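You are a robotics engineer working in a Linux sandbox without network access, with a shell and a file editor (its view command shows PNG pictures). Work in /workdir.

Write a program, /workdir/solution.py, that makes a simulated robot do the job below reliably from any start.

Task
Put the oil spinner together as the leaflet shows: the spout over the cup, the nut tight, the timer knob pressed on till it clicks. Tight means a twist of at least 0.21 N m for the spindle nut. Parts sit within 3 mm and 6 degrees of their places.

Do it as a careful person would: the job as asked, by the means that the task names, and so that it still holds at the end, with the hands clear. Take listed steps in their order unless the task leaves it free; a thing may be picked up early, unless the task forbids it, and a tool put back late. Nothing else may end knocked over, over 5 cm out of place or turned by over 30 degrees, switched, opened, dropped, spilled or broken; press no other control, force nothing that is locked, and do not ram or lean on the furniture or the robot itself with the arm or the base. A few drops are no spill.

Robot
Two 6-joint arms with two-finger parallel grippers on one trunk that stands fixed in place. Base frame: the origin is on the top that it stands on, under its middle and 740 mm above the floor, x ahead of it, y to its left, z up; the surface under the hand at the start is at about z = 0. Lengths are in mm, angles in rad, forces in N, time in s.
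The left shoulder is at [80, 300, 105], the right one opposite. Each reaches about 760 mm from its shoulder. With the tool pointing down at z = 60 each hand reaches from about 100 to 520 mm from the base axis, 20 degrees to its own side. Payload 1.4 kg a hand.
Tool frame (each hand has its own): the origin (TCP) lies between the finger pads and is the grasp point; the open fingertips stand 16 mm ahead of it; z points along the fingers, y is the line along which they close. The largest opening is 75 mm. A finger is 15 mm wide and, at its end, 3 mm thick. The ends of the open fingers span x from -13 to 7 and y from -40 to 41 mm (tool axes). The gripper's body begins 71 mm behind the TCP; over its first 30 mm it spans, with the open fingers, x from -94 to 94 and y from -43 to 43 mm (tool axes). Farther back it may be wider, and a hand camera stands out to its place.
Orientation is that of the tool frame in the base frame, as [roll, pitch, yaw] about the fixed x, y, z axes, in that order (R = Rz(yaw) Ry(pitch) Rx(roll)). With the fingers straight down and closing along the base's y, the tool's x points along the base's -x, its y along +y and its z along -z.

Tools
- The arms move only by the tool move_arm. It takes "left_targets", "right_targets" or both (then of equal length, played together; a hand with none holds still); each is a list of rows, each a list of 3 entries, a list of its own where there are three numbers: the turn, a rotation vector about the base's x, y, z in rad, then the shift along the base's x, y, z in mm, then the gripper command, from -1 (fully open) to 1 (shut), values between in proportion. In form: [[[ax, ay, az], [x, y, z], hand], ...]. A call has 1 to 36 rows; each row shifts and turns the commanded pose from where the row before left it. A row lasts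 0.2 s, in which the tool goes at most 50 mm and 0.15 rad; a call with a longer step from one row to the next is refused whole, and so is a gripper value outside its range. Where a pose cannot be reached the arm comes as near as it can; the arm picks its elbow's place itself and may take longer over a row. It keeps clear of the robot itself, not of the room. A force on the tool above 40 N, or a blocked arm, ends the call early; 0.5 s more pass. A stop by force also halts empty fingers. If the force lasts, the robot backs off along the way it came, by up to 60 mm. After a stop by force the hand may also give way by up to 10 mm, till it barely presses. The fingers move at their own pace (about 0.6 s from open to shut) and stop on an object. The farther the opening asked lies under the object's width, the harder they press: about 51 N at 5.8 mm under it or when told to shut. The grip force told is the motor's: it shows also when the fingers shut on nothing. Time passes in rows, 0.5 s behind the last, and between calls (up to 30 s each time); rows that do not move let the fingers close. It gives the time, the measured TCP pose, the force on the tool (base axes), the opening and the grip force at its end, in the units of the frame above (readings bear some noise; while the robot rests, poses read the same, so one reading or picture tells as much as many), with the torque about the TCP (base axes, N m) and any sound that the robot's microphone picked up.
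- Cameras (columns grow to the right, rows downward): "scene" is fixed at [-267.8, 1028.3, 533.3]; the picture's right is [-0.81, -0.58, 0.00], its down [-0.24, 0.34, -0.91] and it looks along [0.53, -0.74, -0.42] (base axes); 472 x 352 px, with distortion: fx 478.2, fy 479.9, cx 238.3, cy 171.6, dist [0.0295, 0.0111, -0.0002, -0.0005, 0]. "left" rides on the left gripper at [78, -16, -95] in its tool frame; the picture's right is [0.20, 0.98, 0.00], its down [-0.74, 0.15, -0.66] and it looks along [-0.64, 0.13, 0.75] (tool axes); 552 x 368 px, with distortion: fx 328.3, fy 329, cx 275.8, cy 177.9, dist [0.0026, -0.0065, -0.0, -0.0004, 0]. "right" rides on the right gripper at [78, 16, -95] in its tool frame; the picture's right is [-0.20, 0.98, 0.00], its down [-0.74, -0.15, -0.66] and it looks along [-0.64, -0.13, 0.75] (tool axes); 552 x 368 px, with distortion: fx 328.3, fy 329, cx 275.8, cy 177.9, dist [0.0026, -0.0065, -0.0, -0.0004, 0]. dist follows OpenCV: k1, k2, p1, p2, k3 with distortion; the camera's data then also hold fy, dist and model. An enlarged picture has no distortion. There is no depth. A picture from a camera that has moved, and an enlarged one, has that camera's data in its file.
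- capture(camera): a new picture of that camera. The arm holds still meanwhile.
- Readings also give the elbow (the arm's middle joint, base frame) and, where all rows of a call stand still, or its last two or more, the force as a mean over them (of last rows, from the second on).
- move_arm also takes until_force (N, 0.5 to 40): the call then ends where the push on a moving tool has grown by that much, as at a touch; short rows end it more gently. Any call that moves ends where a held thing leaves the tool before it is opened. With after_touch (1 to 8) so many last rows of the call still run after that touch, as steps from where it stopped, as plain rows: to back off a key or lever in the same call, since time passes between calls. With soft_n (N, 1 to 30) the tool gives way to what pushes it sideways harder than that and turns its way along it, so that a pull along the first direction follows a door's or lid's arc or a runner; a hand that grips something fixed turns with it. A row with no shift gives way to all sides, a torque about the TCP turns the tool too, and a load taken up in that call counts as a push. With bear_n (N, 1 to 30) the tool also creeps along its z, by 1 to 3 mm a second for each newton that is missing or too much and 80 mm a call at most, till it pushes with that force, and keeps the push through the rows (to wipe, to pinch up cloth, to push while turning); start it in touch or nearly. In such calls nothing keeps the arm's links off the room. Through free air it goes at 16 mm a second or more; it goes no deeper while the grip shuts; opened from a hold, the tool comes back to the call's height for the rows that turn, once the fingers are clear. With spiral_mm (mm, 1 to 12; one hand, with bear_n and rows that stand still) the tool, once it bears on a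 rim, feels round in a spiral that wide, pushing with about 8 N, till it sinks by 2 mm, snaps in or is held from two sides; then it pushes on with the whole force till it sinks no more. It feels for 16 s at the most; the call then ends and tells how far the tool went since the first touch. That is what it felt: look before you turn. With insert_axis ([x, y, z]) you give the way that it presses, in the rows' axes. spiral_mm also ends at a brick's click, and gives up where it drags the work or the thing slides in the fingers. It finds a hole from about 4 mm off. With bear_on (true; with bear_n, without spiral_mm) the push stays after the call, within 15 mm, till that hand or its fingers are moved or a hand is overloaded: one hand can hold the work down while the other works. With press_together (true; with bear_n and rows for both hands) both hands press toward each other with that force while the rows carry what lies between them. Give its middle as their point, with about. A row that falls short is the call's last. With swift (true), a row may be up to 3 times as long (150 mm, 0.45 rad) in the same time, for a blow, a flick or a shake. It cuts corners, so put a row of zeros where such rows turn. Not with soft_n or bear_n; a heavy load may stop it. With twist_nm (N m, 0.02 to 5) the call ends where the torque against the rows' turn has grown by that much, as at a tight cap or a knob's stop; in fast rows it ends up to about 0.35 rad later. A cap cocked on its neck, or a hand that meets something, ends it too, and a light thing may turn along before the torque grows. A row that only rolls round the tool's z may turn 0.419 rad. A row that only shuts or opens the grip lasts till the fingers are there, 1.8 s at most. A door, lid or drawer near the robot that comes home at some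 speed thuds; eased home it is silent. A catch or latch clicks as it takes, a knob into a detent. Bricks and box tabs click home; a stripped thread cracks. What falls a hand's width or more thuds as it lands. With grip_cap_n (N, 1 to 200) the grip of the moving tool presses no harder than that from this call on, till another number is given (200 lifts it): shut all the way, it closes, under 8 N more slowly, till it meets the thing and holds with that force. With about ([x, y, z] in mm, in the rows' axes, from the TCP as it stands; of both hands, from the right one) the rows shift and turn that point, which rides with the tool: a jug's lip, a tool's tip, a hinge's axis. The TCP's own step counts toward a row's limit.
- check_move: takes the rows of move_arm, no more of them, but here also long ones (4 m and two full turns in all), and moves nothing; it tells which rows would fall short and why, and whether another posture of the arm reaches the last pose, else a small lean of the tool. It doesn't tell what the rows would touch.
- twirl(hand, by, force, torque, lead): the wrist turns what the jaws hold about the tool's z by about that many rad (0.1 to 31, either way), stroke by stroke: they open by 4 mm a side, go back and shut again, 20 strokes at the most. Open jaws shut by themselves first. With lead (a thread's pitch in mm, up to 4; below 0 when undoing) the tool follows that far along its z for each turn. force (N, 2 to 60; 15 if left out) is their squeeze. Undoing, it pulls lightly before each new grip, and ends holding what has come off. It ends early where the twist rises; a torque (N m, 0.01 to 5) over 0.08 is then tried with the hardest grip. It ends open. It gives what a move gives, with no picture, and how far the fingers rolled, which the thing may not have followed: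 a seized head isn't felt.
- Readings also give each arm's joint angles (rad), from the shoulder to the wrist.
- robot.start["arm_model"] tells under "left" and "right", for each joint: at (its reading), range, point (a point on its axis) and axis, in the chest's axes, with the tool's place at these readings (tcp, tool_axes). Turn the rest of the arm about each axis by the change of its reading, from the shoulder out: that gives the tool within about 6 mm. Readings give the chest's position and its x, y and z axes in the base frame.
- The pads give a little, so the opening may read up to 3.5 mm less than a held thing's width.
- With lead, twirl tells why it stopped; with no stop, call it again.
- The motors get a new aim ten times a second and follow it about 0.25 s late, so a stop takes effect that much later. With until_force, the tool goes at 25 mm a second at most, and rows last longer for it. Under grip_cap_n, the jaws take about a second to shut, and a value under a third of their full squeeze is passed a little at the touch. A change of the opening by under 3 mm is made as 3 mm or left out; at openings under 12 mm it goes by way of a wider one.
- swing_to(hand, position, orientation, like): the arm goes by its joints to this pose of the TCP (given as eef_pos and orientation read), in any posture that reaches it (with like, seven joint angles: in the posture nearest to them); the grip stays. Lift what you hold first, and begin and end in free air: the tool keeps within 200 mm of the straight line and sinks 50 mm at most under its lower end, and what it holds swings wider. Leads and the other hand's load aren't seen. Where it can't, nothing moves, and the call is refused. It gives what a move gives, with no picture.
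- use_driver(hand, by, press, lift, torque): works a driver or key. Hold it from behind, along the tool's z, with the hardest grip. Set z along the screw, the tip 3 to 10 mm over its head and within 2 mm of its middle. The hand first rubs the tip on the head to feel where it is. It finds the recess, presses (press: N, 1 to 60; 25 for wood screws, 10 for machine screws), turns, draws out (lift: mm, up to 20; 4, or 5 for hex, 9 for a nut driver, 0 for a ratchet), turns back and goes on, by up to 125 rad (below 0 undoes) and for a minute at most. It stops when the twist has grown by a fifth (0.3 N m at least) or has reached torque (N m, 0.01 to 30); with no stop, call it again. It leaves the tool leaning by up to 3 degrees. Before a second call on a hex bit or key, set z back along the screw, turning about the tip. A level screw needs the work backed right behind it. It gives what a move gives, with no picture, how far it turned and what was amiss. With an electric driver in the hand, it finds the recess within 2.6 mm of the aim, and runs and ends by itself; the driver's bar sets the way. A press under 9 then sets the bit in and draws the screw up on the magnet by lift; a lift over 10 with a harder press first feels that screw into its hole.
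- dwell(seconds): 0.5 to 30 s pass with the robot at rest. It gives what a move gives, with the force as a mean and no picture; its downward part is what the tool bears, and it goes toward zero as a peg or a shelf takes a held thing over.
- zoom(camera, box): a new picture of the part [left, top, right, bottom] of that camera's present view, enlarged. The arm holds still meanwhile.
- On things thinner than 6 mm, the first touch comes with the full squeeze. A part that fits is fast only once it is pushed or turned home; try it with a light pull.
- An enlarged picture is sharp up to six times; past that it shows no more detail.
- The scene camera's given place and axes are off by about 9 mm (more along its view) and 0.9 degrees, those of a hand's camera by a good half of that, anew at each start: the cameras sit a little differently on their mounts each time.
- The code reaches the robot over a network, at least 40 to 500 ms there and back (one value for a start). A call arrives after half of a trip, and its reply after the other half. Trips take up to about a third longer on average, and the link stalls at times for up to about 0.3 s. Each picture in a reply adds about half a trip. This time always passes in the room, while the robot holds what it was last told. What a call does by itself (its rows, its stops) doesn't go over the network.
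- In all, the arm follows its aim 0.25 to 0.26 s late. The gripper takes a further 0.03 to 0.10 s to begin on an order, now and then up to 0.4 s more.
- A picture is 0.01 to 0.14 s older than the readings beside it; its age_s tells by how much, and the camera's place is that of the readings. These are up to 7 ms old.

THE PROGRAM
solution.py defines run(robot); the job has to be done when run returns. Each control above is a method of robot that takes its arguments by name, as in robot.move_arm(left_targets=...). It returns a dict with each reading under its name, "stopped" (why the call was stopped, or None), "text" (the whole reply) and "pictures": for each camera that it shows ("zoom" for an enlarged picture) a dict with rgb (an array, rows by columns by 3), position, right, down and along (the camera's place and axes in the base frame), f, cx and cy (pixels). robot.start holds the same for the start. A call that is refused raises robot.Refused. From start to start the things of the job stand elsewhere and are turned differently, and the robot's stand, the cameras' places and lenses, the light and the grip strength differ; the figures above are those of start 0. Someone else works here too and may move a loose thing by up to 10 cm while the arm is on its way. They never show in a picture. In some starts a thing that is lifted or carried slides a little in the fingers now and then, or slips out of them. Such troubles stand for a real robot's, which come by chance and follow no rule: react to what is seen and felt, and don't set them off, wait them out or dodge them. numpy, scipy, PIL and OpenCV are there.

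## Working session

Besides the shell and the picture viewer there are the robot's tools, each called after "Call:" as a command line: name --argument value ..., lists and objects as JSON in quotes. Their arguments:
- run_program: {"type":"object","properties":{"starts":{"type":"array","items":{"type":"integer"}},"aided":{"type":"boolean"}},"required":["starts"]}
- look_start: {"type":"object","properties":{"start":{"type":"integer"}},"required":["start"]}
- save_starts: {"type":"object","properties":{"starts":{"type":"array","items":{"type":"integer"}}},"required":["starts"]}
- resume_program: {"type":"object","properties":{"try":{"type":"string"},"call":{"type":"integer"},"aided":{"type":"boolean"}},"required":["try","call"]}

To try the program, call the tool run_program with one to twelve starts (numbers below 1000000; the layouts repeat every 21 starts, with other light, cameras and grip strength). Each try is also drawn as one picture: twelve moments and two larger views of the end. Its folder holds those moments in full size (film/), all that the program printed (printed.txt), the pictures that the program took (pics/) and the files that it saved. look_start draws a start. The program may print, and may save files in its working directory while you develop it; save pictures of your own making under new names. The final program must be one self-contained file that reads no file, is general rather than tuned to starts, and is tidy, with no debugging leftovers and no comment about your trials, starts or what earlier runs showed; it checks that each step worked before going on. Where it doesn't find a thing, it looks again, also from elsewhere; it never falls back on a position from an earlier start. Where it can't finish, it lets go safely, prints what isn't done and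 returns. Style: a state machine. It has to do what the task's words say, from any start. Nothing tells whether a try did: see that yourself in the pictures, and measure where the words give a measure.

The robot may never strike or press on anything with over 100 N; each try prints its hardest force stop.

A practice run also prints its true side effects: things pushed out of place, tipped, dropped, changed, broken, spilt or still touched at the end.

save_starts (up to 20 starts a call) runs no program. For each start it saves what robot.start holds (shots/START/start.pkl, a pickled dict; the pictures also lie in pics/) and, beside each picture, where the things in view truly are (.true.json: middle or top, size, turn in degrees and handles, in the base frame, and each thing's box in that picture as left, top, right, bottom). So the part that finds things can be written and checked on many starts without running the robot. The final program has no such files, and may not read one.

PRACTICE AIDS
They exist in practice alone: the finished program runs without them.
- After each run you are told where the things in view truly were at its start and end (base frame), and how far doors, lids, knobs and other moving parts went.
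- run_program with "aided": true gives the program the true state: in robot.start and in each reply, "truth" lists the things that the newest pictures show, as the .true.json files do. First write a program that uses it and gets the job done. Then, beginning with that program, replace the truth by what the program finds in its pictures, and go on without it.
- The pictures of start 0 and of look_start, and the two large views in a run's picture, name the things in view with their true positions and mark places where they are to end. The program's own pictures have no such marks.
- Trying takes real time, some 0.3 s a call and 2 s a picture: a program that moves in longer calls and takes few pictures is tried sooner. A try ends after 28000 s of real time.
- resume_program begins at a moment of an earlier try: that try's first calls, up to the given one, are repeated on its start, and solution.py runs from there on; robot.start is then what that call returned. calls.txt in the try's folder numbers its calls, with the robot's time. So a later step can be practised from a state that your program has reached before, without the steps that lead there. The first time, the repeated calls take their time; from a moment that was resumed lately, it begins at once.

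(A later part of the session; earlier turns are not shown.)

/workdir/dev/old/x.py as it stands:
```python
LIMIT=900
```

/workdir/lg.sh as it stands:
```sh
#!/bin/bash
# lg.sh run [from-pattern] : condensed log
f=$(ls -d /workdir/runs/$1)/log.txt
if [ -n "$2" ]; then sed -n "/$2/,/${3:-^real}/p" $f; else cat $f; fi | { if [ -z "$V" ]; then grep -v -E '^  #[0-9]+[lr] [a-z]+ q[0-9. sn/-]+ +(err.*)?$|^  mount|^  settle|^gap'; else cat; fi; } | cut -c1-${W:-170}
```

Call:
run_program --starts '[8,5,10,1]' --aided true

```text
start 8: the program ran to its end; ended at 1146 s after 524 calls; force stops 0; side effects: os nut is still touched; picture: runs/018_start8/film.png
truly, at the start (base frame, mm): spinner motor base middle [370.0, 180.0, 111.0], turned -90.0 degrees; steel drum middle [437.0, 496.0, 72.0], turned -89.0 degrees; perforated basket middle [195.0, -94.0, 43.0], turned -5.0 degrees; rubber seal middle [213.0, 376.0, 14.0], turned -179.0 degrees; brass hub middle [98.0, 444.0, 8.0], turned 110.0 degrees; oil cup middle [217.0, 600.0, 36.0], turned -136.0 degrees; clear lid middle [489.0, -181.0, 38.0], turned 177.0 degrees; spindle nut middle [193.0, -219.0, 20.0], turned 117.0 degrees; timer knob middle [217.0, 487.0, 19.0], turned 134.0 degrees; basket board middle [325.0, -166.0, 4.0], turned -91.0 degrees; drum board middle [367.0, 506.0, 4.0], turned -89.0 degrees; leaflet middle [645.0, 180.0, 133.0], turned -90.0 degrees
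truly, at the end (base frame, mm): spinner motor base middle [370.0, 181.0, 111.0], turned -90.0 degrees; steel drum middle [370.0, 194.0, 149.0], turned -90.0 degrees; perforated basket middle [370.0, 174.0, 172.0], turned 74.0 degrees; brass hub middle [370.0, 174.0, 129.0], turned -144.0 degrees; oil cup middle [369.0, 303.0, 36.0], turned 90.0 degrees; clear lid middle [489.0, -181.0, 38.0], turned 177.0 degrees; spindle nut middle [370.0, 174.0, 218.0], turned 97.0 degrees; leaflet middle [645.0, 180.0, 133.0], turned -90.0 degrees; drum board middle [367.0, 506.0, 4.0], turned -89.0 degrees; basket board middle [325.0, -166.0, 4.0], turned -91.0 degrees
           ~~~~~~~~~~~~^^
    nap()
    ~~~^^
       ~~~~~~~~~~~~~^^^^^^^^^^^^^^^^^^^^
  File "solution.py", line 2289, in _alarm
    def _alarm(*a): raise Watchdog()
                    ^^^^^^^^^^^^^^^^
<run_path>.Watchdog
real 1900s (robot 1807) cpu 93 calls 523 pics 158
left to do ['nut', 'lid', 'knob'] {'seal': 1, 'nut': 2}

start 5: the program ran to its end; ended at 1066 s after 534 calls; force stops 0; side effects: none; picture: runs/018_start5/film.png
truly, at the start (base frame, mm): spinner motor base middle [355.0, 68.0, 111.0], turned -10.0 degrees; steel drum middle [430.0, 371.0, 72.0], turned -92.0 degrees; perforated basket middle [238.0, -295.0, 43.0], turned 69.0 degrees; rubber seal middle [288.0, 297.0, 14.0], turned -92.0 degrees; brass hub middle [189.0, 462.0, 15.0], turned 41.0 degrees; oil cup middle [274.0, 473.0, 36.0], turned -92.0 degrees; clear lid middle [486.0, -357.0, 36.0], turned 174.0 degrees; spindle nut middle [163.0, -143.0, 12.0], turned 35.0 degrees; timer knob middle [207.0, 382.0, 19.0], turned -164.0 degrees; basket board middle [370.0, -240.0, 4.0], turned -90.0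 degrees; drum board middle [361.0, 385.0, 4.0], turned -92.0 degrees; leaflet middle [645.0, 80.0, 133.0], turned -90.0 degrees; orange t-shirt middle [206.0, 668.0, 34.0], its own corners (two of the hem, then the upper outer ends) [[250.0, 654.0, 1.0], [194.0, 651.0, 2.0], [102.0, 646.0, 1.0], [254.0, 719.0, 1.0]], the middle of its top edge [169.0, 672.0, 55.0], 19% lying open
truly, at the end (base frame, mm): spinner motor base middle [355.0, 68.0, 111.0], turned -11.0 degrees; steel drum middle [343.0, 70.0, 149.0], turned -11.0 degrees; perforated basket middle [362.0, 67.0, 172.0], turned 105.0 degrees; oil cup middle [235.0, 90.0, 36.0], turned -121.0 degrees; clear lid middle [486.0, -357.0, 36.0], turned 174.0 degrees; spindle nut middle [362.0, 67.0, 218.0], turned 88.0 degrees; leaflet middle [645.0, 80.0, 133.0], turned -90.0 degrees; drum board middle [361.0, 385.0, 4.0], turned -92.0 degrees; basket board middle [370.0, -240.0, 4.0], turned -90.0 degrees
           ~~~~~~~~~~~~^^
    nap()
    ~~~^^
       ~~~~~~~~~~~~~^^^^^^^^^^^^^^^^^^^^
  File "solution.py", line 2289, in _alarm
    def _alarm(*a): raise Watchdog()
                    ^^^^^^^^^^^^^^^^
<run_path>.Watchdog
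real 1900s (robot 1829) cpu 67 calls 533 pics 157
left to do ['nut', 'lid', 'knob'] {'base': 1, 'drum': 1, 'nut': 4}

start 10: the program ran to its end; ended at 481 s after 227 calls; force stops 0; side effects: none; picture: runs/018_start10/film.png
truly, at the start (base frame, mm): spinner motor base middle [292.0, -139.0, 111.0], turned 13.0 degrees; steel drum middle [461.0, 244.0, 72.0], turned -4.0 degrees; perforated basket middle [198.0, -574.0, 42.0], turned -142.0 degrees; rubber seal middle [73.0, 156.0, 6.0], turned -101.0 degrees; brass hub middle [295.0, 190.0, 16.0], turned -90.0 degrees; oil cup middle [207.0, 322.0, 36.0], turned 149.0 degrees; clear lid middle [438.0, -480.0, 38.0], turned 20.0 degrees; spindle nut middle [163.0, -411.0, 12.0], turned 177.0 degrees; timer knob middle [308.0, 128.0, 19.0], turned 111.0 degrees; drum board middle [370.0, 200.0, 4.0], turned -90.0 degrees; basket board middle [370.0, -440.0, 4.0], turned -90.0 degrees; orange t-shirt middle [206.0, 468.0, 34.0], its own corners (two of the hem, then the upper outer ends) [[250.0, 454.0, 1.0], [194.0, 451.0, 2.0], [102.0, 446.0, 1.0], [254.0, 519.0, 1.0]], the middle of its top edge [169.0, 472.0, 55.0], 19% lying open; leaflet middle [645.0, -120.0, 133.0], turned -90.0 degrees; folded blue t-shirt middle [600.0, 505.0, 31.0], turned -89.0 degrees; folded blue t-shirt middle [610.0, 509.0, 10.0], turned -91.0 degrees; white cloth middle [251.0, 679.0, 48.0], its own corners [[290.0, 675.0, 31.0], [333.0, 755.0, 31.0], [143.0, 695.0, 31.0], [211.0, 590.0, 31.0]], 30% lying open
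truly, at the end (base frame, mm): spinner motor base middle [292.0, -139.0, 111.0], turned 13.0 degrees; steel drum middle [482.0, 265.0, 72.0], turned -13.0 degrees; perforated basket middle [198.0, -574.0, 42.0], turned -142.0 degrees; rubber seal middle [73.0, 156.0, 6.0], turned -101.0 degrees; brass hub middle [295.0, 190.0, 16.0], turned -90.0 degrees; oil cup middle [173.0, -167.0, 36.0], turned 58.0 degrees; clear lid middle [438.0, -480.0, 38.0], turned 20.0 degrees; spindle nut middle [163.0, -411.0, 12.0], turned 177.0 degrees; timer knob middle [308.0, 128.0, 19.0], turned 111.0 degrees; orange t-shirt middle [206.0, 468.0, 34.0], its own corners (two of the hem, then the upper outer ends) [[250.0, 454.0, 1.0], [194.0, 451.0, 2.0], [102.0, 446.0, 1.0], [254.0, 519.0, 1.0]], the middle of its top edge [169.0, 472.0, 55.0], 19% lying open; drum board middle [370.0, 200.0, 4.0], turned -90.0 degrees
real 512s (robot 459) cpu 52 calls 227 pics 71
left to do ['drum', 'seal', 'hub', 'basket', 'nut', 'lid', 'knob'] {'drum': 9}

start 1: the program ran to its end; ended at 1170 s after 602 calls; force stops 0; side effects: os nut is still touched; picture: runs/018_start1/film.png
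truly, at the start (base frame, mm): spinner motor base middle [342.0, 192.0, 111.0], turned -93.0 degrees; steel drum middle [441.0, 537.0, 72.0], turned -88.0 degrees; perforated basket middle [145.0, -80.0, 43.0], turned -82.0 degrees; rubber seal middle [227.0, 411.0, 14.0], turned -3.0 degrees; brass hub middle [52.0, 568.0, 8.0], turned 12.0 degrees; oil cup middle [244.0, 618.0, 36.0], turned 123.0 degrees; clear lid middle [483.0, -229.0, 36.0], turned -136.0 degrees; spindle nut middle [232.0, -254.0, 20.0], turned -136.0 degrees; timer knob middle [62.0, 455.0, 11.0], turned -1.0 degrees; basket board middle [320.0, -140.0, 4.0], turned -90.0 degrees; leaflet middle [595.0, 180.0, 133.0], turned -90.0 degrees; drum board middle [371.0, 545.0, 4.0], turned -88.0 degrees
truly, at the end (base frame, mm): spinner motor base middle [342.0, 192.0, 111.0], turned -93.0 degrees; steel drum middle [343.0, 204.0, 149.0], turned -93.0 degrees; perforated basket middle [342.0, 186.0, 172.0], turned 8.0 degrees; brass hub middle [342.0, 186.0, 129.0], turned -64.0 degrees; oil cup middle [348.0, 314.0, 36.0], turned 172.0 degrees; clear lid middle [483.0, -229.0, 36.0], turned -136.0 degrees; spindle nut middle [342.0, 186.0, 218.0], turned -132.0 degrees; leaflet middle [595.0, 180.0, 133.0], turned -90.0 degrees; basket board middle [320.0, -140.0, 4.0], turned -90.0 degrees; drum board middle [371.0, 545.0, 4.0], turned -88.0 degrees
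           ~~~~~~~~~~~~^^
    nap()
    ~~~^^
       ~~~~~~~~~~~~~^^^^^^^^^^^^^^^^^^^^
  File "solution.py", line 2289, in _alarm
    def _alarm(*a): raise Watchdog()
                    ^^^^^^^^^^^^^^^^
<run_path>.Watchdog
real 1900s (robot 1806) cpu 93 calls 601 pics 224
left to do ['nut', 'lid', 'knob'] {'drum': 1, 'knob': 3}
```

```bash
cd /workdir; cat > sm.sh <<'E'
#!/bin/bash
# sm.sh run : states and troubles
for d in /workdir/runs/$1_start*; do echo "--- ${d##*/}"; grep -E '^== (fetch|recover|screw|finish|survey|set_down|press)|^[a-z]+: |Error' $d/log.txt | sed -E 's/== //; s/ rest None//; s/the (left|right) arm stopped: stopped in row [0-9]+ \([a-z ]+\)://; s/; the commanded.*//; s/ lean /\//; s/fetch //' | grep -v '^recover' | awk '{printf "%s | ", $0} END {print ""}' | cut -c1-${W:-1500}; done
E
chmod +x sm.sh; ./sm.sh 018
```

```text
--- 018_start1
survey base #16 t36 | cup #43 t114 left/10 m22 | knob #80 t178 left/10 m8 rest [351.1  52.2  60. ] | knob: the left arm stopped: out of reach | knob #87 t193 left/10 m8 rest [351.   52.1  60. ] | knob: the left arm stopped: out of reach | knob #96 t214 left/10 m8 rest [350.8  51.5  60. ] | knob: the left arm stopped: out of reach | knob #102 t230 left/10 m8 rest [350.9  51.3  60. ] | set_down knob #113 t248 | drum #134 t289 left/50 m22 | drum: it does not sit right | drum #287 t497 left/50 m22 | seal #337 t592 left/30 m11 | hub #373 t655 left/30 m12 | basket #405 t714 left/35 m9 | nut #442 t779 left/35 m13 | screw nut #469 t818 | 
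--- 018_start10
survey base #21 t61 | cup #68 t200 right/50 m11 | drum #99 t258 left/55 m14 | drum: it cannot be seated as it is held | set_down drum #112 t280 | drum #125 t304 left/55 m14 | drum: it is no longer where it lay | drum #149 t344 left/55 m9 | drum: it cannot be seated as it is held | set_down drum #164 t370 | drum #176 t394 left/55 m9 | drum: it cannot be seated as it is held | set_down drum #191 t419 | drum #203 t441 left/55 m9 | drum: it cannot be seated as it is held | drum: the left arm cannot reach there | drum: the left arm cannot reach there | drum: the left arm cannot reach there | drum: the left arm cannot reach there | finish drum #216 t461 | set_down drum #216 t461 | 
--- 018_start5
base: it is not to be seen | survey base #38 t79 | cup #57 t133 left/35 m22 | knob #90 t186 left/-20 m2 rest [495.6  56.3  60.2] | set_down knob #100 t198 | drum #121 t232 left/45 m20 rest [430.5 350.8   5. ] | set_down drum #131 t246 | drum #145 t271 left/50 m22 | drum: it is no longer where it lay | drum #157 t296 left/50 m17 | seal #203 t360 left/30 m11 | hub #237 t412 left/25 m10 | basket #268 t463 left/45 m9 | nut #310 t529 left/30 m14 | screw nut #352 t583 | nut:  the held thing left the tool | screw nut #448 t852 | nut:  the held thing left the tool | screw nut #460 t874 | nut:  the held thing left the tool | screw nut #491 t955 | nut:  the held thing left the tool | screw nut #505 t987 | 
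--- 018_start8
survey base #26 t60 | cup #44 t119 left/40 m17 | knob #81 t177 left/5 m8 rest [379.6  42.5  60. ] | set_down knob #92 t197 | drum #116 t242 left/50 m22 | seal: it is no longer where it lay | seal #172 t367 left/25 m10 | hub #221 t458 left/-0 m11 rest [405. -50.   4.] | set_down hub #232 t473 | hub #246 t503 left/25 m12 | basket #277 t558 left/35 m9 | nut #314 t626 left/30 m14 | screw nut #341 t669 | nut:  the held thing left the tool | screw nut #434 t915 | nut:  the held thing left the tool | screw nut #445 t936 | 
```

```bash
cd /workdir; for s in 8 5 1; do echo "-- $s"; ./lg.sh 018_start$s "== screw" | grep -E '^(turn|stroke|nut:|== screw)|heard|leant' | sed -E 's/ +/ /g; s/\[[0-9.]+, [0-9.]+, //; s/\[ /[/g' | cut -c1-135 | head -32; done
```

```text
-- 8
== screw nut #341 t669
stroke left 45.0 35.999999999999986 -84.0
turn 0 13.0 [-0.1 -0.6 6.5] F[-2.7 0.8 -0.7] T[2. -1. 9.] [0.5 3.2 -2.1 0.6 -0.1 0.9] (226.0], 44.0, 0)
turn 1 13.0 [-0.1 -0.6 6. ] F[-1.6 -0.6 -2.4] T[1. 6. 7.] [1.4 0.9 -0.8 0.1 -0.2 0.5] (225.0], -73.0, 0)
turn 2 13.0 [-0.1 -0.6 5.6] F[-1.7 0.5 -1.1] T[-1. 12. 8.] [1.3 0.6 -0.3 -0. 0.1 1. ] (225.0], 170.0, 0)
turn 3 13.0 [-0.1 -0.6 5.2] F[-0.8 -0.5 -1.5] T[0. 13. 10.] [1.5 0.9 -0.2 0.5 -0.2 1.2] (224.0], 52.0, 0)
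turn 4 13.0 [0.1 -0.5 4.4] F[-1. 0.1 -1.7] T[10. 13. 7.] [0.7 3.3 -3.2 1. 0.3 1.3] (224.0], -67.0, 0)
turn 5 13.0 [0.1 -0.5 3.9] F[-0.6 -0.1 -0.7] T[5. 17. 6.] [1.2 1.4 0. 0.5 0.1 1. ] (224.0], 173.0, 0)
turn 6 13.0 [0.1 -0.5 3.5] F[-2. 0. -0.7] T[6. 12. 7.] [1.4 0.9 -0. 0.3 -0.1 0.8] (223.0], 52.0, 0)
turn 7 13.0 [0.1 -0.5 3.1] F[-1.2 -0.3 -1.6] T[5. 20. 5.] [1.4 1.6 0.2 0.5 -0.1 1.2] (223.0], -67.0, 0)
turn 8 13.0 [0.2 -0.4 2.8] F[-0.9 0.2 -1.1] T[2. 16. 10.] [1. 0.4 -0. 0.3 -0.1 1.1] (222.0], 173.0, 0)
turn 9 13.0 [0.2 -0.4 2.3] F[-1.4 -0.9 -1.8] T[4. 13. 7.] [1.4 1. 0.1 0.7 0.1 0.9] (222.0], 53.0, 0)
turn 10 13.0 [0.2 -0.4 1.9] F[-1.4 -0.1 -0.5] T[3. 13. 5.] [1.2 1.7 0.3 0.5 0.3 1. ] (221.0], -67.0, 0)
turn 11 13.0 [0.2 -0.4 1.5] F[-1.7 0.7 -0.5] T[6. 15. 9.] [1.7 0.5 -0.5 0.6 0.2 0.7] (221.0], 172.0, 0)
turn 12 13.0 [0.3 -0.4 1.1] F[-2. 0.3 0.6] T[3. 19. 8.] [1. 2.1 -1.2 1.3 0.5 1.3] (221.0], 54.0, 0)
turn 13 13.0 [0.3 -0.4 0.6] F[-1.8 -0.2 -1.4] T[3. 16. 6.] [0.9 1.9 0.9 0.9 0.1 1.1] (220.0], -67.0, 0)
turn 14 13.0 [0.3 -0.4 0.2] F[-1.4 1. 0.3] T[5. 16. 8.] [1. 1.6 0.1 0.6 -0. 0.8] (220.0], 173.0, 0)
turn 15 15.0 [0.3 -0.4 0. ] F[-1.2 0.2 0.7] T[9. 10. 4.] [1.2 1. 0.4 0.7 -0. 1.1] (219.0], 53.0, 0)
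turn 16 17.0 [0.3 -0.4 -0.8] F[-2.1 0.7 -0.9] T[9. 15. 7.] [1. 1. -1.9 1. 0.5 1. ] (219.0], -66.0, 0)
turn 17 19.0 [0.3 -0.4 -0.8] F[-1.9 -1.9 -1.6] T[1. 9. 16.] [1.9 -3.3 -2. 0.1 0.2 0.3] (219.0], -165.0, 0)
nut: the left arm stopped: stopped in row 17 (left hand): the held thing left the tool; the commanded pose is now the measured one
== screw nut #434 t915
stroke left 45.0 35.999999999999986 -84.0
nut: the left arm stopped: stopped in row 14 (left hand): the held thing left the tool; the commanded pose is now the measured one
== screw nut #445 t936
stroke left 45.0 35.999999999999986 -84.0
turn 0 13.0 [0.1 0. -1.5] F[-1.1 -3.2 -2.6] T[4. 10. 18.] [2.4 -7.3 0.6 -1.7 0.4 0.1] (219.0], -179.0, 0)
turn 1 15.0 [0.1 0. -1.5] F[-0.4 -2.1 -0.5] T[2. 4. 13.] [2.1 -3.9 -1. -0.7 0.5 0.2] (219.0], 178.0, 0)
turn 2 17.0 [0.1 0. -1.5] F[-0.7 -1.9 -1.7] T[3. 4. 20.] [2.2 -3.5 0.3 -0.7 0.4 0.6] (219.0], 174.0, 0)
turn 3 19.0 [0.1 0. -1.5] F[-1.9 -2.2 -2.9] T[6. -5. 24.] [1.7 -3.6 -0.3 -0.5 0.4 0.4] (219.0], 170.0, 0)
turn 4 21.0 [0.1 -0. -1.5] F[-1.6 -1.5 -2.5] T[2. 11. 11.] [2.1 -4.5 0. -0.8 0.6 0.5] (219.0], 161.0, 0)
turn 5 23.0 [0.1 -0. -1.5] F[-0.1 -1.1 -0.8] T[-1. 10. 18.] [1.6 -2.4 0.9 -0.1 0.3 0.8] (219.0], 157.0, 0)
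-- 5
== screw nut #352 t583
stroke left 55.0 23.999999999999996 -102.0
turn 0 13.0 [0.1 0.2 5.3] F[-1.9 1.5 0.2] T[12. 21. 7.] [0.9 1.5 -2.1 0.4 0.8 1.2] (226.0], -7.0, 0)
turn 1 13.0 [0.1 0.2 4.9] F[-1.2 -0.6 0. ] T[10. 18. 11.] [1.3 1.8 -1.5 0.3 0.6 0.8] (225.0], -128.0, 0)
turn 2 13.0 [0.1 0.2 4.4] F[-1.2 0.4 1. ] T[7. 10. 9.] [1. 0.7 -1. 0.5 0.6 0.7] (225.0], 111.0, 0)
turn 3 13.0 [0.1 0.2 4. ] F[-2.1 0.5 0.4] T[7. 14. 9.] [1.2 1.7 -0.7 0.4 0.7 1. ] (224.0], -8.0, 0)
turn 4 13.0 [0.3 -0. 5.4] F[-2.5 0.8 0.4] T[12. 9. 3.] [1. 1.5 -2.4 0.9 0.7 0.9] (224.0], -128.0, 0)
turn 5 13.0 [0.3 -0. 4.9] F[-1.5 0.6 -0.1] T[8. 12. 8.] [0.9 1.6 -1. 0.7 0.2 1. ] (223.0], 112.0, 0)
turn 6 13.0 [0.3 -0. 4.5] F[-0.4 0.3 0.3] T[7. 14. 7.] [0.6 0.5 -1.7 0.8 0.2 1.1] (223.0], -4.0, 0)
turn 7 13.0 [0.3 -0. 4. ] F[-1.3 0.3 0. ] T[7. 15. 7.] [0.8 1.8 -1. 0.8 0.4 0.8] (223.0], -117.0, 0)
turn 8 13.0 [0.3 -0.1 2.1] F[-1.6 1.1 -0.1] T[10. 16. 10.] [0.7 2. 0. 0.4 0.3 0.9] (222.0], 126.0, 0)
turn 9 13.0 [0.3 -0.1 1.7] F[-1.9 0.3 0.9] T[11. 12. 7.] [1.2 1.6 -1.9 0.7 0.3 1. ] (222.0], 5.0, 0)
turn 10 13.0 [0.3 -0.1 1.2] F[-1.1 0.4 0. ] T[12. 16. 8.] [1. 2.4 -1.1 0.7 0.4 1.2] (221.0], -113.0, 0)
turn 11 13.0 [0.3 -0.1 0.8] F[-0.7 0.7 -0.1] T[15. 16. 10.] [1. 1.7 -0.3 0.5 0.4 0.9] (221.0], 126.0, 0)
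turn 12 13.0 [0.4 -0. 1.9] F[-3. 0.7 0.9] T[8. 13. 7.] [0.5 2.2 -2.2 0.9 0.5 1. ] (221.0], 12.0, 0)
turn 13 13.0 [0.4 -0. 1.4] F[-2. 0.5 0.6] T[8. 13. 6.] [1. 2.2 -1.1 0.8 0.5 1. ] (220.0], -105.0, 0)
turn 14 13.0 [0.4 -0. 0.9] F[-2.1 0.2 -0.5] T[7. 9. 8.] [0.9 1.7 -1.3 0.6 0. 1.1] (220.0], 147.0, 0)
turn 15 13.0 [0.4 -0. 0.5] F[-1.9 0.2 0. ] T[7. 14. 6.] [0.7 1.8 -0.5 0.4 0.5 1.1] (219.0], 34.0, 0)
turn 16 13.0 [0.4 -0.3 0.6] F[-1.5 0.3 -0.4] T[12. 16. 10.] [0.7 3.1 -1.6 0.8 0.8 1.3] (219.0], -82.0, 0)
turn 17 13.0 [0.4 -0.3 0.2] F[-1.8 -0.1 -0.5] T[11. 18. 10.] [1. 2.4 -0.3 0.2 0.3 1.4] (219.0], 165.0, 0)
turn 18 15.0 [0.4 -0.3 0. ] F[-1.4 -1.7 0.2] T[3. 11. -1.] [0.1 -3.9 -0.4 -1. -0.1 0.1] (219.0], 150.0, 0)
turn 19 17.0 [0.4 -0.3 0. ] F[-1.7 -1.4 0.3] T[5. 11. 5.] [0.6 -2.8 -0.7 -0.8 0.2 0.4] (219.0], 146.0, 0)
nut: the left arm stopped: stopped in row 16 (left hand): the held thing left the tool; the commanded pose is now the measured one
== screw nut #448 t852
stroke left 55.0 23.999999999999996 -102.0
nut: the left arm stopped: stopped in row 19 (left hand): the held thing left the tool; the commanded pose is now the measured one
== screw nut #460 t874
stroke left 55.0 23.999999999999996 -102.0
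turn 0 13.0 [0.1 -0.6 -1.6] F[-2.4 -2.5 0.6] T[4. -2. 14.] [0.1 -4.7 -1.8 -1. 0.5 -0. ] (219.0], 136.0, 0)
turn 1 15.0 [0.1 -0.6 -1.6] F[-1.6 -3.4 0.2] T[6. 10. 17.] [-0.2 -5.4 -1.3 -0.9 0.8 0.1] (219.0], 131.0, 0)
turn 2 17.0 [0.1 -0.6 -1.6] F[-2.3 -0.5 0.1] T[10. 10. 19.] [1. -0.3 -0.8 -0.2 0.4 0.7] (219.0], 125.0, 0)
turn 3 19.0 [0.1 -0.6 -1.6] F[-1.2 -1.2 -1. ] T[1. 13. 5.] [0. -4. 0.3 -0.6 0.4 0.4] (219.0], 120.0, 0)
-- 1
== screw nut #469 t818
stroke left 50.0 36.000000000000014 -78.0
turn 0 13.0 [0.3 0.2 5.4] F[-2.3 -0.3 -0.3] T[2. 17. 6.] [1.4 0.3 0.2 0. 1. 0.6] (226.0], 153.0, 0)
turn 1 13.0 [0.3 0.2 5. ] F[-0.4 -1. 0.6] T[3. 25. 9.] [1.5 0. -0.5 0.1 1. 0.9] (225.0], 42.0, 0)
turn 2 13.0 [0.3 0.2 4.6] F[-0.7 0. -0.8] T[1. 15. 7.] [1.5 0.1 -0.6 -0.1 1. 0.5] (225.0], -64.0, 0)
turn 3 13.0 [0.3 0.2 4.2] F[-0.3 -0.5 -0.3] T[1. 16. 8.] [1.3 0.4 -0.4 0.2 0.8 0.8] (224.0], -177.0, 0)
turn 4 13.0 [0.2 0.2 4.1] F[-1.8 0.4 -0.4] T[-2. 19. 10.] [0.9 0.8 -0.4 0.1 1. 1.3] (224.0], 73.0, 0)
turn 5 13.0 [0.2 0.2 3.6] F[-0.5 -1.5 -0.8] T[-1. 13. 5.] [1.7 -0.8 -0.4 -0.2 0.8 0.4] (224.0], -34.0, 0)
turn 6 13.0 [0.2 0.2 3.2] F[0.7 -1.7 -1.2] T[4. 16. 9.] [1.3 0.9 -0.8 -0.1 1.1 0.5] (223.0], -148.0, 0)
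turn 7 13.0 [0.2 0.2 2.8] F[-0.1 -0.9 -1.4] T[2. 17. 5.] [1.4 0.3 -0.4 -0. 1.2 0.8] (223.0], 101.0, 0)
turn 8 13.0 [0.2 0.3 2.7] F[-0.4 0.8 -1. ] T[2. 7. 7.] [1.4 0.2 -1. 0.1 0.9 0.4] (223.0], -9.0, 0)
turn 9 13.0 [0.2 0.3 2.3] F[-0.8 -1.4 -0.2] T[3. 13. 7.] [1.4 0.9 -0.1 0. 1.2 0.6] (222.0], -121.0, 0)
turn 10 13.0 [0.2 0.3 1.9] F[-0.2 0.9 -0.2] T[1. 14. 8.] [1.2 0.7 0.3 0.1 1.2 0.9] (222.0], 127.0, 0)
turn 11 13.0 [0.2 0.3 1.5] F[-1. 1. -0.2] T[1. 12. 2.] [1.3 -0.1 1.1 0.1 1.2 0.9] (221.0], 17.0, 0)
turn 12 13.0 [0.1 0.2 1. ] F[-0.6 -0.7 -0.8] T[2. 12. 5.] [1.3 -0.3 -0.2 -0.2 1.2 0.7] (221.0], -92.0, 0)
turn 13 13.0 [0.1 0.2 0.6] F[-1.2 0.7 -0.3] T[2. 19. 5.] [1.2 -0.1 -0.6 0.2 1.4 0.8] (221.0], 160.0, 0)
turn 14 13.0 [0.1 0.2 0.1] F[-1.6 -0.1 -0.1] T[1. 11. 4.] [1.7 -0.4 -0.8 -0. 1.1 0.8] (220.0], 55.0, 0)
turn 15 15.0 [0.1 0.2 -0. ] F[-0.9 -0.7 -0.8] T[7. 9. 9.] [1.4 0. -0.1 0.2 1.5 0.8] (220.0], -56.0, 0)
turn 16 17.0 [0.1 0.3 0.6] F[-1.6 -0.1 -0.5] T[2. 11. 8.] [1.5 -0.5 -1.2 0.3 1.2 0.6] (219.0], -162.0, 0)
turn 17 17.0 [0.1 0.3 0.2] F[-0.7 0.1 -1.1] T[9. 15. 3.] [1.3 -0.1 -0.9 0.1 1.4 0.7] (219.0], 90.0, 0)
turn 18 19.0 [0.1 0.3 0. ] F[-0.3 -1. 0.4] T[7. 13. 8.] [2.1 -2. -1.5 -0.2 1.6 0.2] (219.0], -4.0, 0)
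turn 19 21.0 [0.1 0.3 0. ] F[-0.7 -2.4 0.7] T[8. 8. 15.] [2.7 -5.2 -1.5 -0.9 1.7 0.3] (219.0], -76.0, 0)
turn 20 23.0 [0.3 0.3 -1.6] F[-2.8 -1.8 -0.4] T[6. -5. 36.] [2.3 -4.1 0.5 -0.9 1.3 0.9] (219.0], -88.0, 0)
turn 21 25.0 [0.3 0.3 -1.6] F[-0.2 -2.4 -1. ] T[10. 10. 27.] [2.5 -3.7 -3.9 -0.5 1.6 0.5] (219.0], -94.0, 0)
turn 22 27.0 [0.3 0.3 -1.6] F[-0.7 -1.4 -0.5] T[8. 14. 25.] [2. -1.7 -2.7 0.2 1.7 1.4] (218.0], -106.0, 0)
turn 23 29.0 [0.3 0.3 -1.6] F[-1.1 -1.3 -0.8] T[3. 12. 22.] [2.4 -3.8 -0.4 -0.6 0.8 0.8] (218.0], -113.0, 0)
turn 24 31.0 [0.2 0.2 -1.8] F[-4.6 7.8 2.3] T[4. 1. -7.] [-3.9 15.7 -2.4 4.2 1. 2.6] (218.0], -124.0, 0)
turn 25 33.0 [0.2 0.2 -1.8] F[0.5 -3.2 0.1] T[1. 16. 18.] [2.8 -5.7 -3.3 -0.5 0.9 0.3] (218.0], -131.0, 0)
turn 26 35.0 [0.2 0.2 -1.8] F[-1.6 -2.9 -0.4] T[5. 6. 24.] [2.6 -5. -2.6 -0.6 0.8 0.6] (218.0], -133.0, 0)
turn 27 37.0 [0.2 0.2 -1.8] F[-0.8 -1.1 -0.2] T[3. 7. 24.] [2. -3.1 -0.7 -0.1 0.7 1.1] (218.0], -133.0, 0)
```

```bash
cd /workdir; V=1 ./lg.sh 018_start10 "== fetch drum #99" "== set_down" | grep -E 'drum|spout|gap' | sed -E 's/ +/ /g' | cut -c1-100 | head -12;  echo; V=1 ./lg.sh 018_start1 "== fetch drum #134" "== fetch drum #287" | grep -E 'r drum q|spout q|align|entered|CHECK|^==|doubt' | sed -E 's/ +/ /g; s/tilt [^ ]+//' | cut -c1-100 | head -50; grep STOP runs/018_start1/log.txt | cut -c1-200 | head -4
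```

```text
== fetch drum #99 t258 left lean 55 m14 rest None
 #102l drum q0.80 s7 n64 8/8/8 err [-1. 3. -1.6] tilt 0.7/0 yaw -0.1
 #105l drum q0.91 s2 n29 9/-/9 err [-1. 2.9 -1.5] tilt 0.7/0 yaw -0.1
 #108l drum q0.87 s1 n32 9/-/8 err [-1. 3. -1.5] tilt 0.7/0 yaw -0.1
gap 4.7 52.7
gap 4.7 52.6
 #111l drum q0.95 s1 n32 9/-/10 err [ 2.1 -0.6 0.1] tilt 1.0/1 yaw 2.9
== carry drum #111 t277
drum: it cannot be seated as it is held
== recover drum #111 t277
gap 4.7 52.6
== set_down drum #112 t280

== fetch drum #134 t289 left lean 50 m22 rest None
== carry drum #145 t306
 #150r drum q0.82 s6 n40 5/-/8 err [ 0.2 -1.1 0.1]  yaw -5.5
 #153r drum q0.77 s12 n47 7/-/8 err [-0.8 -0.5 -0.7]  yaw -6.3
doubt [0.9 0.6 0.4 0.2 0.2 3.3]
align [ 3.5 -2.2 0.2 -0.4 -0.6 -1.6] 0.4 ['base', 'drum']
 #157r drum q0.78 s4 n48 7/-/8 err [-0.1 -2. -0.5]  yaw -6.0
doubt [0.8 0.5 0.4 0.1 0.2 2.5]
align [-1. 0.6 0.5 0.1 0.1 0.8] 0.3 ['base', 'drum']
 #160r drum q0.76 s7 n89 7/8/8 err [-1.3 -0.2 -3.3]  yaw -5.0
 #161r drum q0.73 s0 n112 7/8/9 err [-1.2 -0.2 -3.3]  yaw -4.8
 #167r drum q0.85 s1 n43 9/-/7 err [-0.5 1.1 -2. ]  yaw -5.1
 #167r spout q0.63 s1 n19 6 err [-0.5 1. -2. ]  yaw -7.3
 #172r drum q0.90 s8 n43 -/-/9 err [-0.9 0.1 1.3]  yaw -8.1
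== enter drum #172 t363
 #176r drum q0.88 s1 n41 0/-/9 err [-1.6 0.4 0. ]  yaw -8.3
doubt [0.6 0.5 0.4 0.1 0.2 1.6]
align [-0.3 0. 0. 0.1 0.1 -0.5] 1.8 ['base', 'drum']
 #179r drum q0.73 s16 n39 -/-/7 err [-1.4 -0.6 -0.8]  yaw -10.1
 #182r drum q0.76 s3 n37 -/-/8 err [-1.2 0.5 -1. ]  yaw -9.6
doubt [0.5 0.3 0.3 0.1 0.2 1.3]
align [ 1.1 -0.6 -1. -0. -0.5 0.3] 1.4 ['base', 'drum']
 #185r drum q0.68 s7 n53 6/-/7 err [-0.8 -0.1 -2.6]  yaw -8.5
entered [ 0.1 0.4 -3.6 1.4 -0.7 1.4]
 #190r drum q0.73 s4 n37 -/-/7 err [-1.9 -1. -1.4]  yaw -8.4
doubt [0.6 0.3 0.3 0.1 0.2 1.1]
align [ 2.3 -0.2 0.6 0.3 -0.1 0.5] 1.2 ['base', 'drum']
 #193r drum q0.95 s3 n36 -/-/9 err [-1.8 -1.1 -0.9]  yaw -8.1
 #197r drum q0.94 s1 n37 -/-/9 err [-1.4 -0.2 -1.5]  yaw -8.0
doubt [0.5 0.3 0.2 0.1 0.1 1. ]
align [ 1. -0.3 -0.5 0.1 0.4 -0.1] 1.1 ['base', 'drum']
 #200r drum q0.84 s9 n40 8/-/8 err [-1.6 -0.7 -3.8]  yaw -7.5
entered [ 1. 1.2 -3.8 1.6 0. 0.4]
 #205r drum q0.90 s3 n37 -/-/9 err [-1.7 -0.1 -2.4]  yaw -7.6
doubt [0.6 0.3 0.2 0.1 0.1 0.9]
align [ 0.8 -1. -0.4 0.1 -0.3 0.3] 1.1 ['base', 'drum']
 #208r drum q0.87 s2 n30 -/-/9 err [-2.1 0.3 -2.4]  yaw -7.1
 #211r drum q0.88 s1 n31 -/-/9 err [-2.2 0.2 -2.1]  yaw -6.6
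doubt [0.4 0.3 0.2 0.1 0.1 0.9]
align [ 0. -0.8 -0.1 0. 0.1 0.3] 1.0 ['base', 'drum']
 #214r drum q0.85 s3 n31 -/-/9 err [-1.7 -0.7 -3.4]  yaw -6.9
entered [ 2. 1.8 -3.3 1.8 -0.9 2.1]
 #219r drum q0.88 s3 n29 -/-/9 err [-2.5 2. -0.2]  yaw -7.4
doubt [0.7 0.5 0.3 0.1 0.2 2.5]
align [-3.5 -3.2 2.9 -1.2 1.8 -1.5] 2.8 ['base', 'drum']
 #222r drum q0.90 s5 n32 -/-/9 err [-1.9 1. -0.6]  yaw -6.5
 #228r drum q0.90 s3 n34 -/-/9 err [-1. 0.6 0.7]  yaw -7.3
doubt [0.4 0.3 0.2 0.1 0.1 1.4]
align [-0.6 -0.3 -1.3 -0.1 0.6 -0.3] 1.6 ['base', 'drum']
 #231r drum q0.93 s12 n38 -/-/9 err [-0.8 -0.9 -1.7]  yaw -7.2
  #82 move_arm STOP None ["left hand out of reach, approached as far as the arm can: row 8 (row 8: the arm would meet the robot's body; short by 5.0 mm and 0.087 rad)"]
  #91 move_arm STOP None ["left hand out of reach, approached as far as the arm can: row 4 (row 4: the arm would meet the robot's body; short by 3.0 mm and 0.0 rad)"]
  #98 move_arm STOP None ["left hand out of reach, approached as far as the arm can: row 28 (row 28: the arm would meet the robot's body; short by 3.0 mm and 0.035 rad)"]
```

```bash
cd /workdir; ls; ls dev; wc -l dev/*.py; cat mk.sh; cat dev/x.py; cat dev/z_dev.py
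```

```text
__pycache__
dev
lg.sh
m1.png
m2.png
mk.sh
mont.py
pics
runs
shots
sm.sh
solution.py
start0
a1.py
a2.py
a3.py
a4.py
a5.py
a6.py
a_core.py
b_shapes.py
b_vision.py
c_world.py
d_motion.py
e1.py
e2.py
e3.py
e_eyes.py
e_plan.py
ed.py
f_task.py
kin.py
lint.py
off.py
offl.py
old
sh0.py
st.py
t1.py
t10.py
t11.py
t12.py
t13.py
t14.py
t15.py
t16.py
t17.py
t18.py
t19.py
t2.py
t20.py
t21.py
t22.py
t23.py
t24.py
t25.py
t26.py
t27.py
t28.py
t3.py
t4.py
t5.py
t6.py
t7.py
t8.py
t9.py
vis.py
x.py
x1.py
x2.py
xh.py
z_dev.py
    36 dev/a1.py
    38 dev/a2.py
    38 dev/a3.py
    69 dev/a4.py
    29 dev/a5.py
    18 dev/a6.py
   167 dev/a_core.py
   147 dev/b_shapes.py
   267 dev/b_vision.py
   269 dev/c_world.py
   293 dev/d_motion.py
    23 dev/e1.py
    15 dev/e2.py
    53 dev/e3.py
   361 dev/e_eyes.py
   176 dev/e_plan.py
    10 dev/ed.py
   523 dev/f_task.py
    42 dev/kin.py
    26 dev/lint.py
    20 dev/off.py
    25 dev/offl.py
    11 dev/sh0.py
    10 dev/st.py
     4 dev/t1.py
    17 dev/t10.py
    26 dev/t11.py
    49 dev/t12.py
     9 dev/t13.py
    12 dev/t14.py
    16 dev/t15.py
    17 dev/t16.py
     8 dev/t17.py
    10 dev/t18.py
    17 dev/t19.py
    10 dev/t2.py
    19 dev/t20.py
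    17 dev/t21.py
    21 dev/t22.py
    43 dev/t23.py
    55 dev/t24.py
    10 dev/t25.py
    24 dev/t26.py
    10 dev/t27.py
    17 dev/t28.py
    22 dev/t3.py
     9 dev/t4.py
    13 dev/t5.py
    13 dev/t6.py
    16 dev/t7.py
    15 dev/t8.py
    19 dev/t9.py
    11 dev/vis.py
     1 dev/x.py
    19 dev/x1.py
    45 dev/x2.py
    21 dev/xh.py
   100 dev/z_dev.py
  3381 total
#!/bin/bash
cd /workdir/dev; cat a_core.py b_shapes.py b_vision.py c_world.py d_motion.py e_eyes.py e_plan.py f_task.py z_dev.py "$@" > /workdir/solution.py; python3 -m py_compile /workdir/solution.py
LIMIT=1900


# ======== dev wrapper
import pickle,signal,time,sys,traceback,os
np.set_printoptions(precision=1,suppress=True,linewidth=190)
class Spy:
    def __init__(s,robot):
        s.r=robot;s.start=robot.start;s.Refused=robot.Refused;s.log=[('start',{},robot.start)];s.n=0;s.truth={};s.t=0;s.real=0;s.note(robot.start)
    def note(s,r):
        s.t=r.get('time',s.t)
        for t in r.get('truth',[]): s.truth[t['name'].split()[-1]]=t
    def __getattr__(s,n):
        def f(**k):
            t=time.time();r=getattr(s.r,n)(**k);s.real+=time.time()-t;s.n+=1;s.note(r);s.log.append((n,k,r))
            extra=[l for l in r['text'].split('\n')[0:] if not l.startswith(('left_','right_','time','chest','head pan','hardest','left joints','right joints','truth')) and n not in('capture','zoom')]
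            if r.get('stopped') or extra or k.get('bear_n'): print(f'  #{s.n} {n} STOP',r.get('stopped'),extra)
            return r
        return f
DG=np.array([1,1,1,57.3,57.3,57.3])
def LOG(*a): print(*a)
def FORCE(arm): return f"F{np.array(arm.reply[arm.hand+'_contact_force'])} T{np.array(arm.reply[arm.hand+'_ft_torque'])*100}"
def TRUTH(n):
    t=SPY.truth.get(n);return t and (t['centre'],t['yaw'],t['tilt'])
def save_job(job,state):
    plain=lambda o,skip:{k:v for k,v in vars(o).items() if k not in skip}
    d=dict(n=SPY.n,state=state,start=SPY.start,truth=SPY.truth,world=plain(job.world,()),arms={h:plain(a,('robot','world','rng')) for h,a in job.arms.items()},eyes=plain(job.eyes,('robot','world','arms','rng','blank')),job=plain(job,('robot','rng','world','arms','eyes','planner','plan','onward')),plan=job.plan and vars(job.plan))
    for a in d['arms'].values(): a['reply']={k:v for k,v in a['reply'].items() if k!='pictures'}
    if SPY.n>30 and not vars(job).get('press'): pickle.dump(d,open(f'st{SPY.n:04d}_{state}.pkl','wb'))
def load_job(robot):
    import glob
    t=robot.start['time'];best=None
    for f in [g for r in RESUME for g in sorted(glob.glob(f'/workdir/runs/{r}.pkl'))]:
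        d=pickle.load(open(f,'rb'));a=max(d['arms'].values(),key=lambda a:a['reply']['time'])['reply']
        e=abs(a['time']-t)*.1+sum(abs(np.array(a[h+'_eef_pos'])-robot.start[h+'_eef_pos']).sum() for h in HANDS) if 'left_eef_pos' in robot.start else abs(a['time']-t)
        if best is None or e<best[0]: best=(e,d,f)
    e,d,f=best;print('RESUME',f,e)
    SPY.start=d['start'];SPY.n=d['n'];SPY.truth=d['truth'];SPY.log=[SPY.log[0]]*(d['n']+1);job=Job(SPY)
    vars(job.world).update(d['world']);vars(job.eyes).update(d['eyes']);vars(job).update(d['job']);job.plan=d['plan'] and Plan(**d['plan'])
    for h,a in job.arms.items(): vars(a).update(d['arms'][h])
    job.onward=job.choose;job.prepare=getattr(job,d['state']);return job
RESUME=[];SPY=None;JOB=[None];PICS=[]
def truthpose(t):
    n=t['name'].split()[-1];c=np.array(t['centre'],float);y=t['yaw']*DEG
    if n=='base': return frame([c[0],c[1],0],turn(2,y))@frame([6.5,0,0])
    c[2]-=t['size'][2]/2
    if n=='drum': return frame(c,turn(2,y+PI))@frame([-19,0,0])
    return frame(c)
def terr(w,name):
    if name not in SPY.truth or name not in w.poses: return ''
    T=truthpose(SPY.truth[name]);P=w.pose(name);e=(P[:3,3]+(P[:3,2]-UP)*SHAPES[name].height/2)-T[:3,3]
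    return f'err {e} tilt {tilt_of(P)/DEG:.1f}/{SPY.truth[name]["tilt"]}'+(f' yaw {wrap(yaw_of(P)-yaw_of(T))/DEG:.1f}' if name in('base','drum') else '')
def overlay(pic,fit,col,txt):
    if not hasattr(pic,'im'): pic.im=(pic.rgb**.8*255).astype(np.uint8).copy();pic.k=0;pic.n=SPY.n
    if fit:
        for u,wt in zip(pic.project(apply(fit.pose,fit.lines.points)),fit.weight): cv2.circle(pic.im,tuple(np.int32(u*8)),9,col if wt>.3 else (255,0,0),-1,cv2.LINE_AA,3)
    pic.k+=bool(txt) or pic.k==0;cv2.putText(pic.im,f'#{pic.n}{pic.hand[0]} '+txt,(4,368-16*pic.k+8),0,.5,(255,255,0),1,cv2.LINE_AA)
    cv2.imwrite(f'o{pic.n:03d}{pic.hand[0]}.jpg',pic.im[...,::-1])
_fm=fit_model;LAST=[None]
def fit_model(*a):
    LAST[0]=_fm(*a);return LAST[0]
def _wrap(cls,name,after):
    f=getattr(cls,name)
    def g(self,*a,**k):
        r=f(self,*a,**k);after(self,r,*a,**k);return r
    setattr(cls,name,g)
def fdesc(f): return 'none' if not f else f'q{f.quality:.2f} s{f.surprise:.0f} n{f.lines.count} '+'/'.join(f'{f.share(i)*10:.0f}' if (f.lines.which==i).any() else '-' for i in range(f.lines.which.max()+1))
def _tr(s,r,pic,name,*a,**k):
    if not LAST[0] or LAST[0].lines.count<16: return overlay(pic,None,0,'')
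    if r and s.world.carrier[name] is None and name not in('base',JOB[0].part): return overlay(pic,LAST[0],(255,0,255),'')
    print(f'  #{SPY.n}{pic.hand[0]} {name}',fdesc(LAST[0]),'' if r else 'REJ',terr(s.world,name) if r else '');overlay(pic,LAST[0],(255,0,255) if r else (0,128,255),name+' '+fdesc(LAST[0]))
_wrap(Eyes,'track',_tr)
def _ad(s,r,pic,name,fit): print(f'  #{SPY.n}{pic.hand[0]} NEW {name}',fdesc(fit),s.world.position(name),terr(s.world,name));overlay(pic,fit,(0,255,0),'new '+name+' '+fdesc(fit))
_wrap(Eyes,'adopt',_ad)
_wrap(Eyes,'calibrate_mount',lambda s,r,pic:print('  mount',pic.hand,fdesc(LAST[0]),s.world.state[s.world.slots[pic.hand]][MOUNT]*[1,1,1,57,57,57]) if SPY.n<12 else 0)
def _pic(s,r,*a,**k): PICS.append((SPY.n,r.hand,s.world.snapshot(),dict(s.world.joints),dict(s.world.gap)))
_wrap(Eyes,'capture',_pic);_wrap(Eyes,'zoom',_pic)
def _state(name):
    f=getattr(Job,name)
    def g(self):
        p=self.plan;print(f'== {name} {self.part} #{SPY.n} t{SPY.t:.0f}'+(f' {p.hand} lean {np.arctan2(-p.grasp[2,0],-p.grasp[2,2])/DEG:.0f} m{p.margin:.0f} rest {None if p.rest is None else p.rest[:3,3]}' if name=='fetch' else ''));save_job(self,name);return f(self)
    setattr(Job,name,g)
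for _n in 'find_spinner survey choose fetch set_down carry enter lower screw press check recover finish'.split(): _state(_n)
_wrap(World,'update',lambda s,r,h,n,f:UPD.__setitem__(0,f));UPD=[0]
_wrap(Eyes,'track_spout',lambda s,r,pic:r and (print(f'  #{SPY.n}{pic.hand[0]} spout',fdesc(UPD[0]),terr(s.world,'drum')),overlay(pic,UPD[0],(0,255,255),'spout')))
class Watchdog(BaseException): pass
def _alarm(*a): raise Watchdog()
def run(robot):
    global SPY
    signal.signal(signal.SIGALRM,_alarm);signal.alarm(LIMIT);t0=time.time();SPY=Spy(robot);job=None
    so=sys.stdout;sys.stdout=open('log.txt','w',buffering=1)
    try:
        job=JOB[0]=load_job(robot) if RESUME else Job(SPY);MAIN(job)
    except BaseException: traceback.print_exc(file=sys.stdout);so.write(traceback.format_exc()[-400:])
    signal.alarm(0)
    msg=f'real {time.time()-t0:.0f}s (robot {SPY.real:.0f}) cpu {time.process_time():.0f} calls {SPY.n} pics {len(PICS)}';print(msg);so.write(msg+'\n')
    for h in HANDS: print(h,'arm',job.world.state[job.world.slots[h]][:12]/DEG*10)
    sys.stdout=so;print('left to do',job.to_do,{k:v for k,v in job.troubles.items() if v})
    pickle.dump(dict(log=SPY.log,pics=PICS,mounts=job.world.mounts),open('log.pkl','wb'))

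def MAIN(job): job.run()
```

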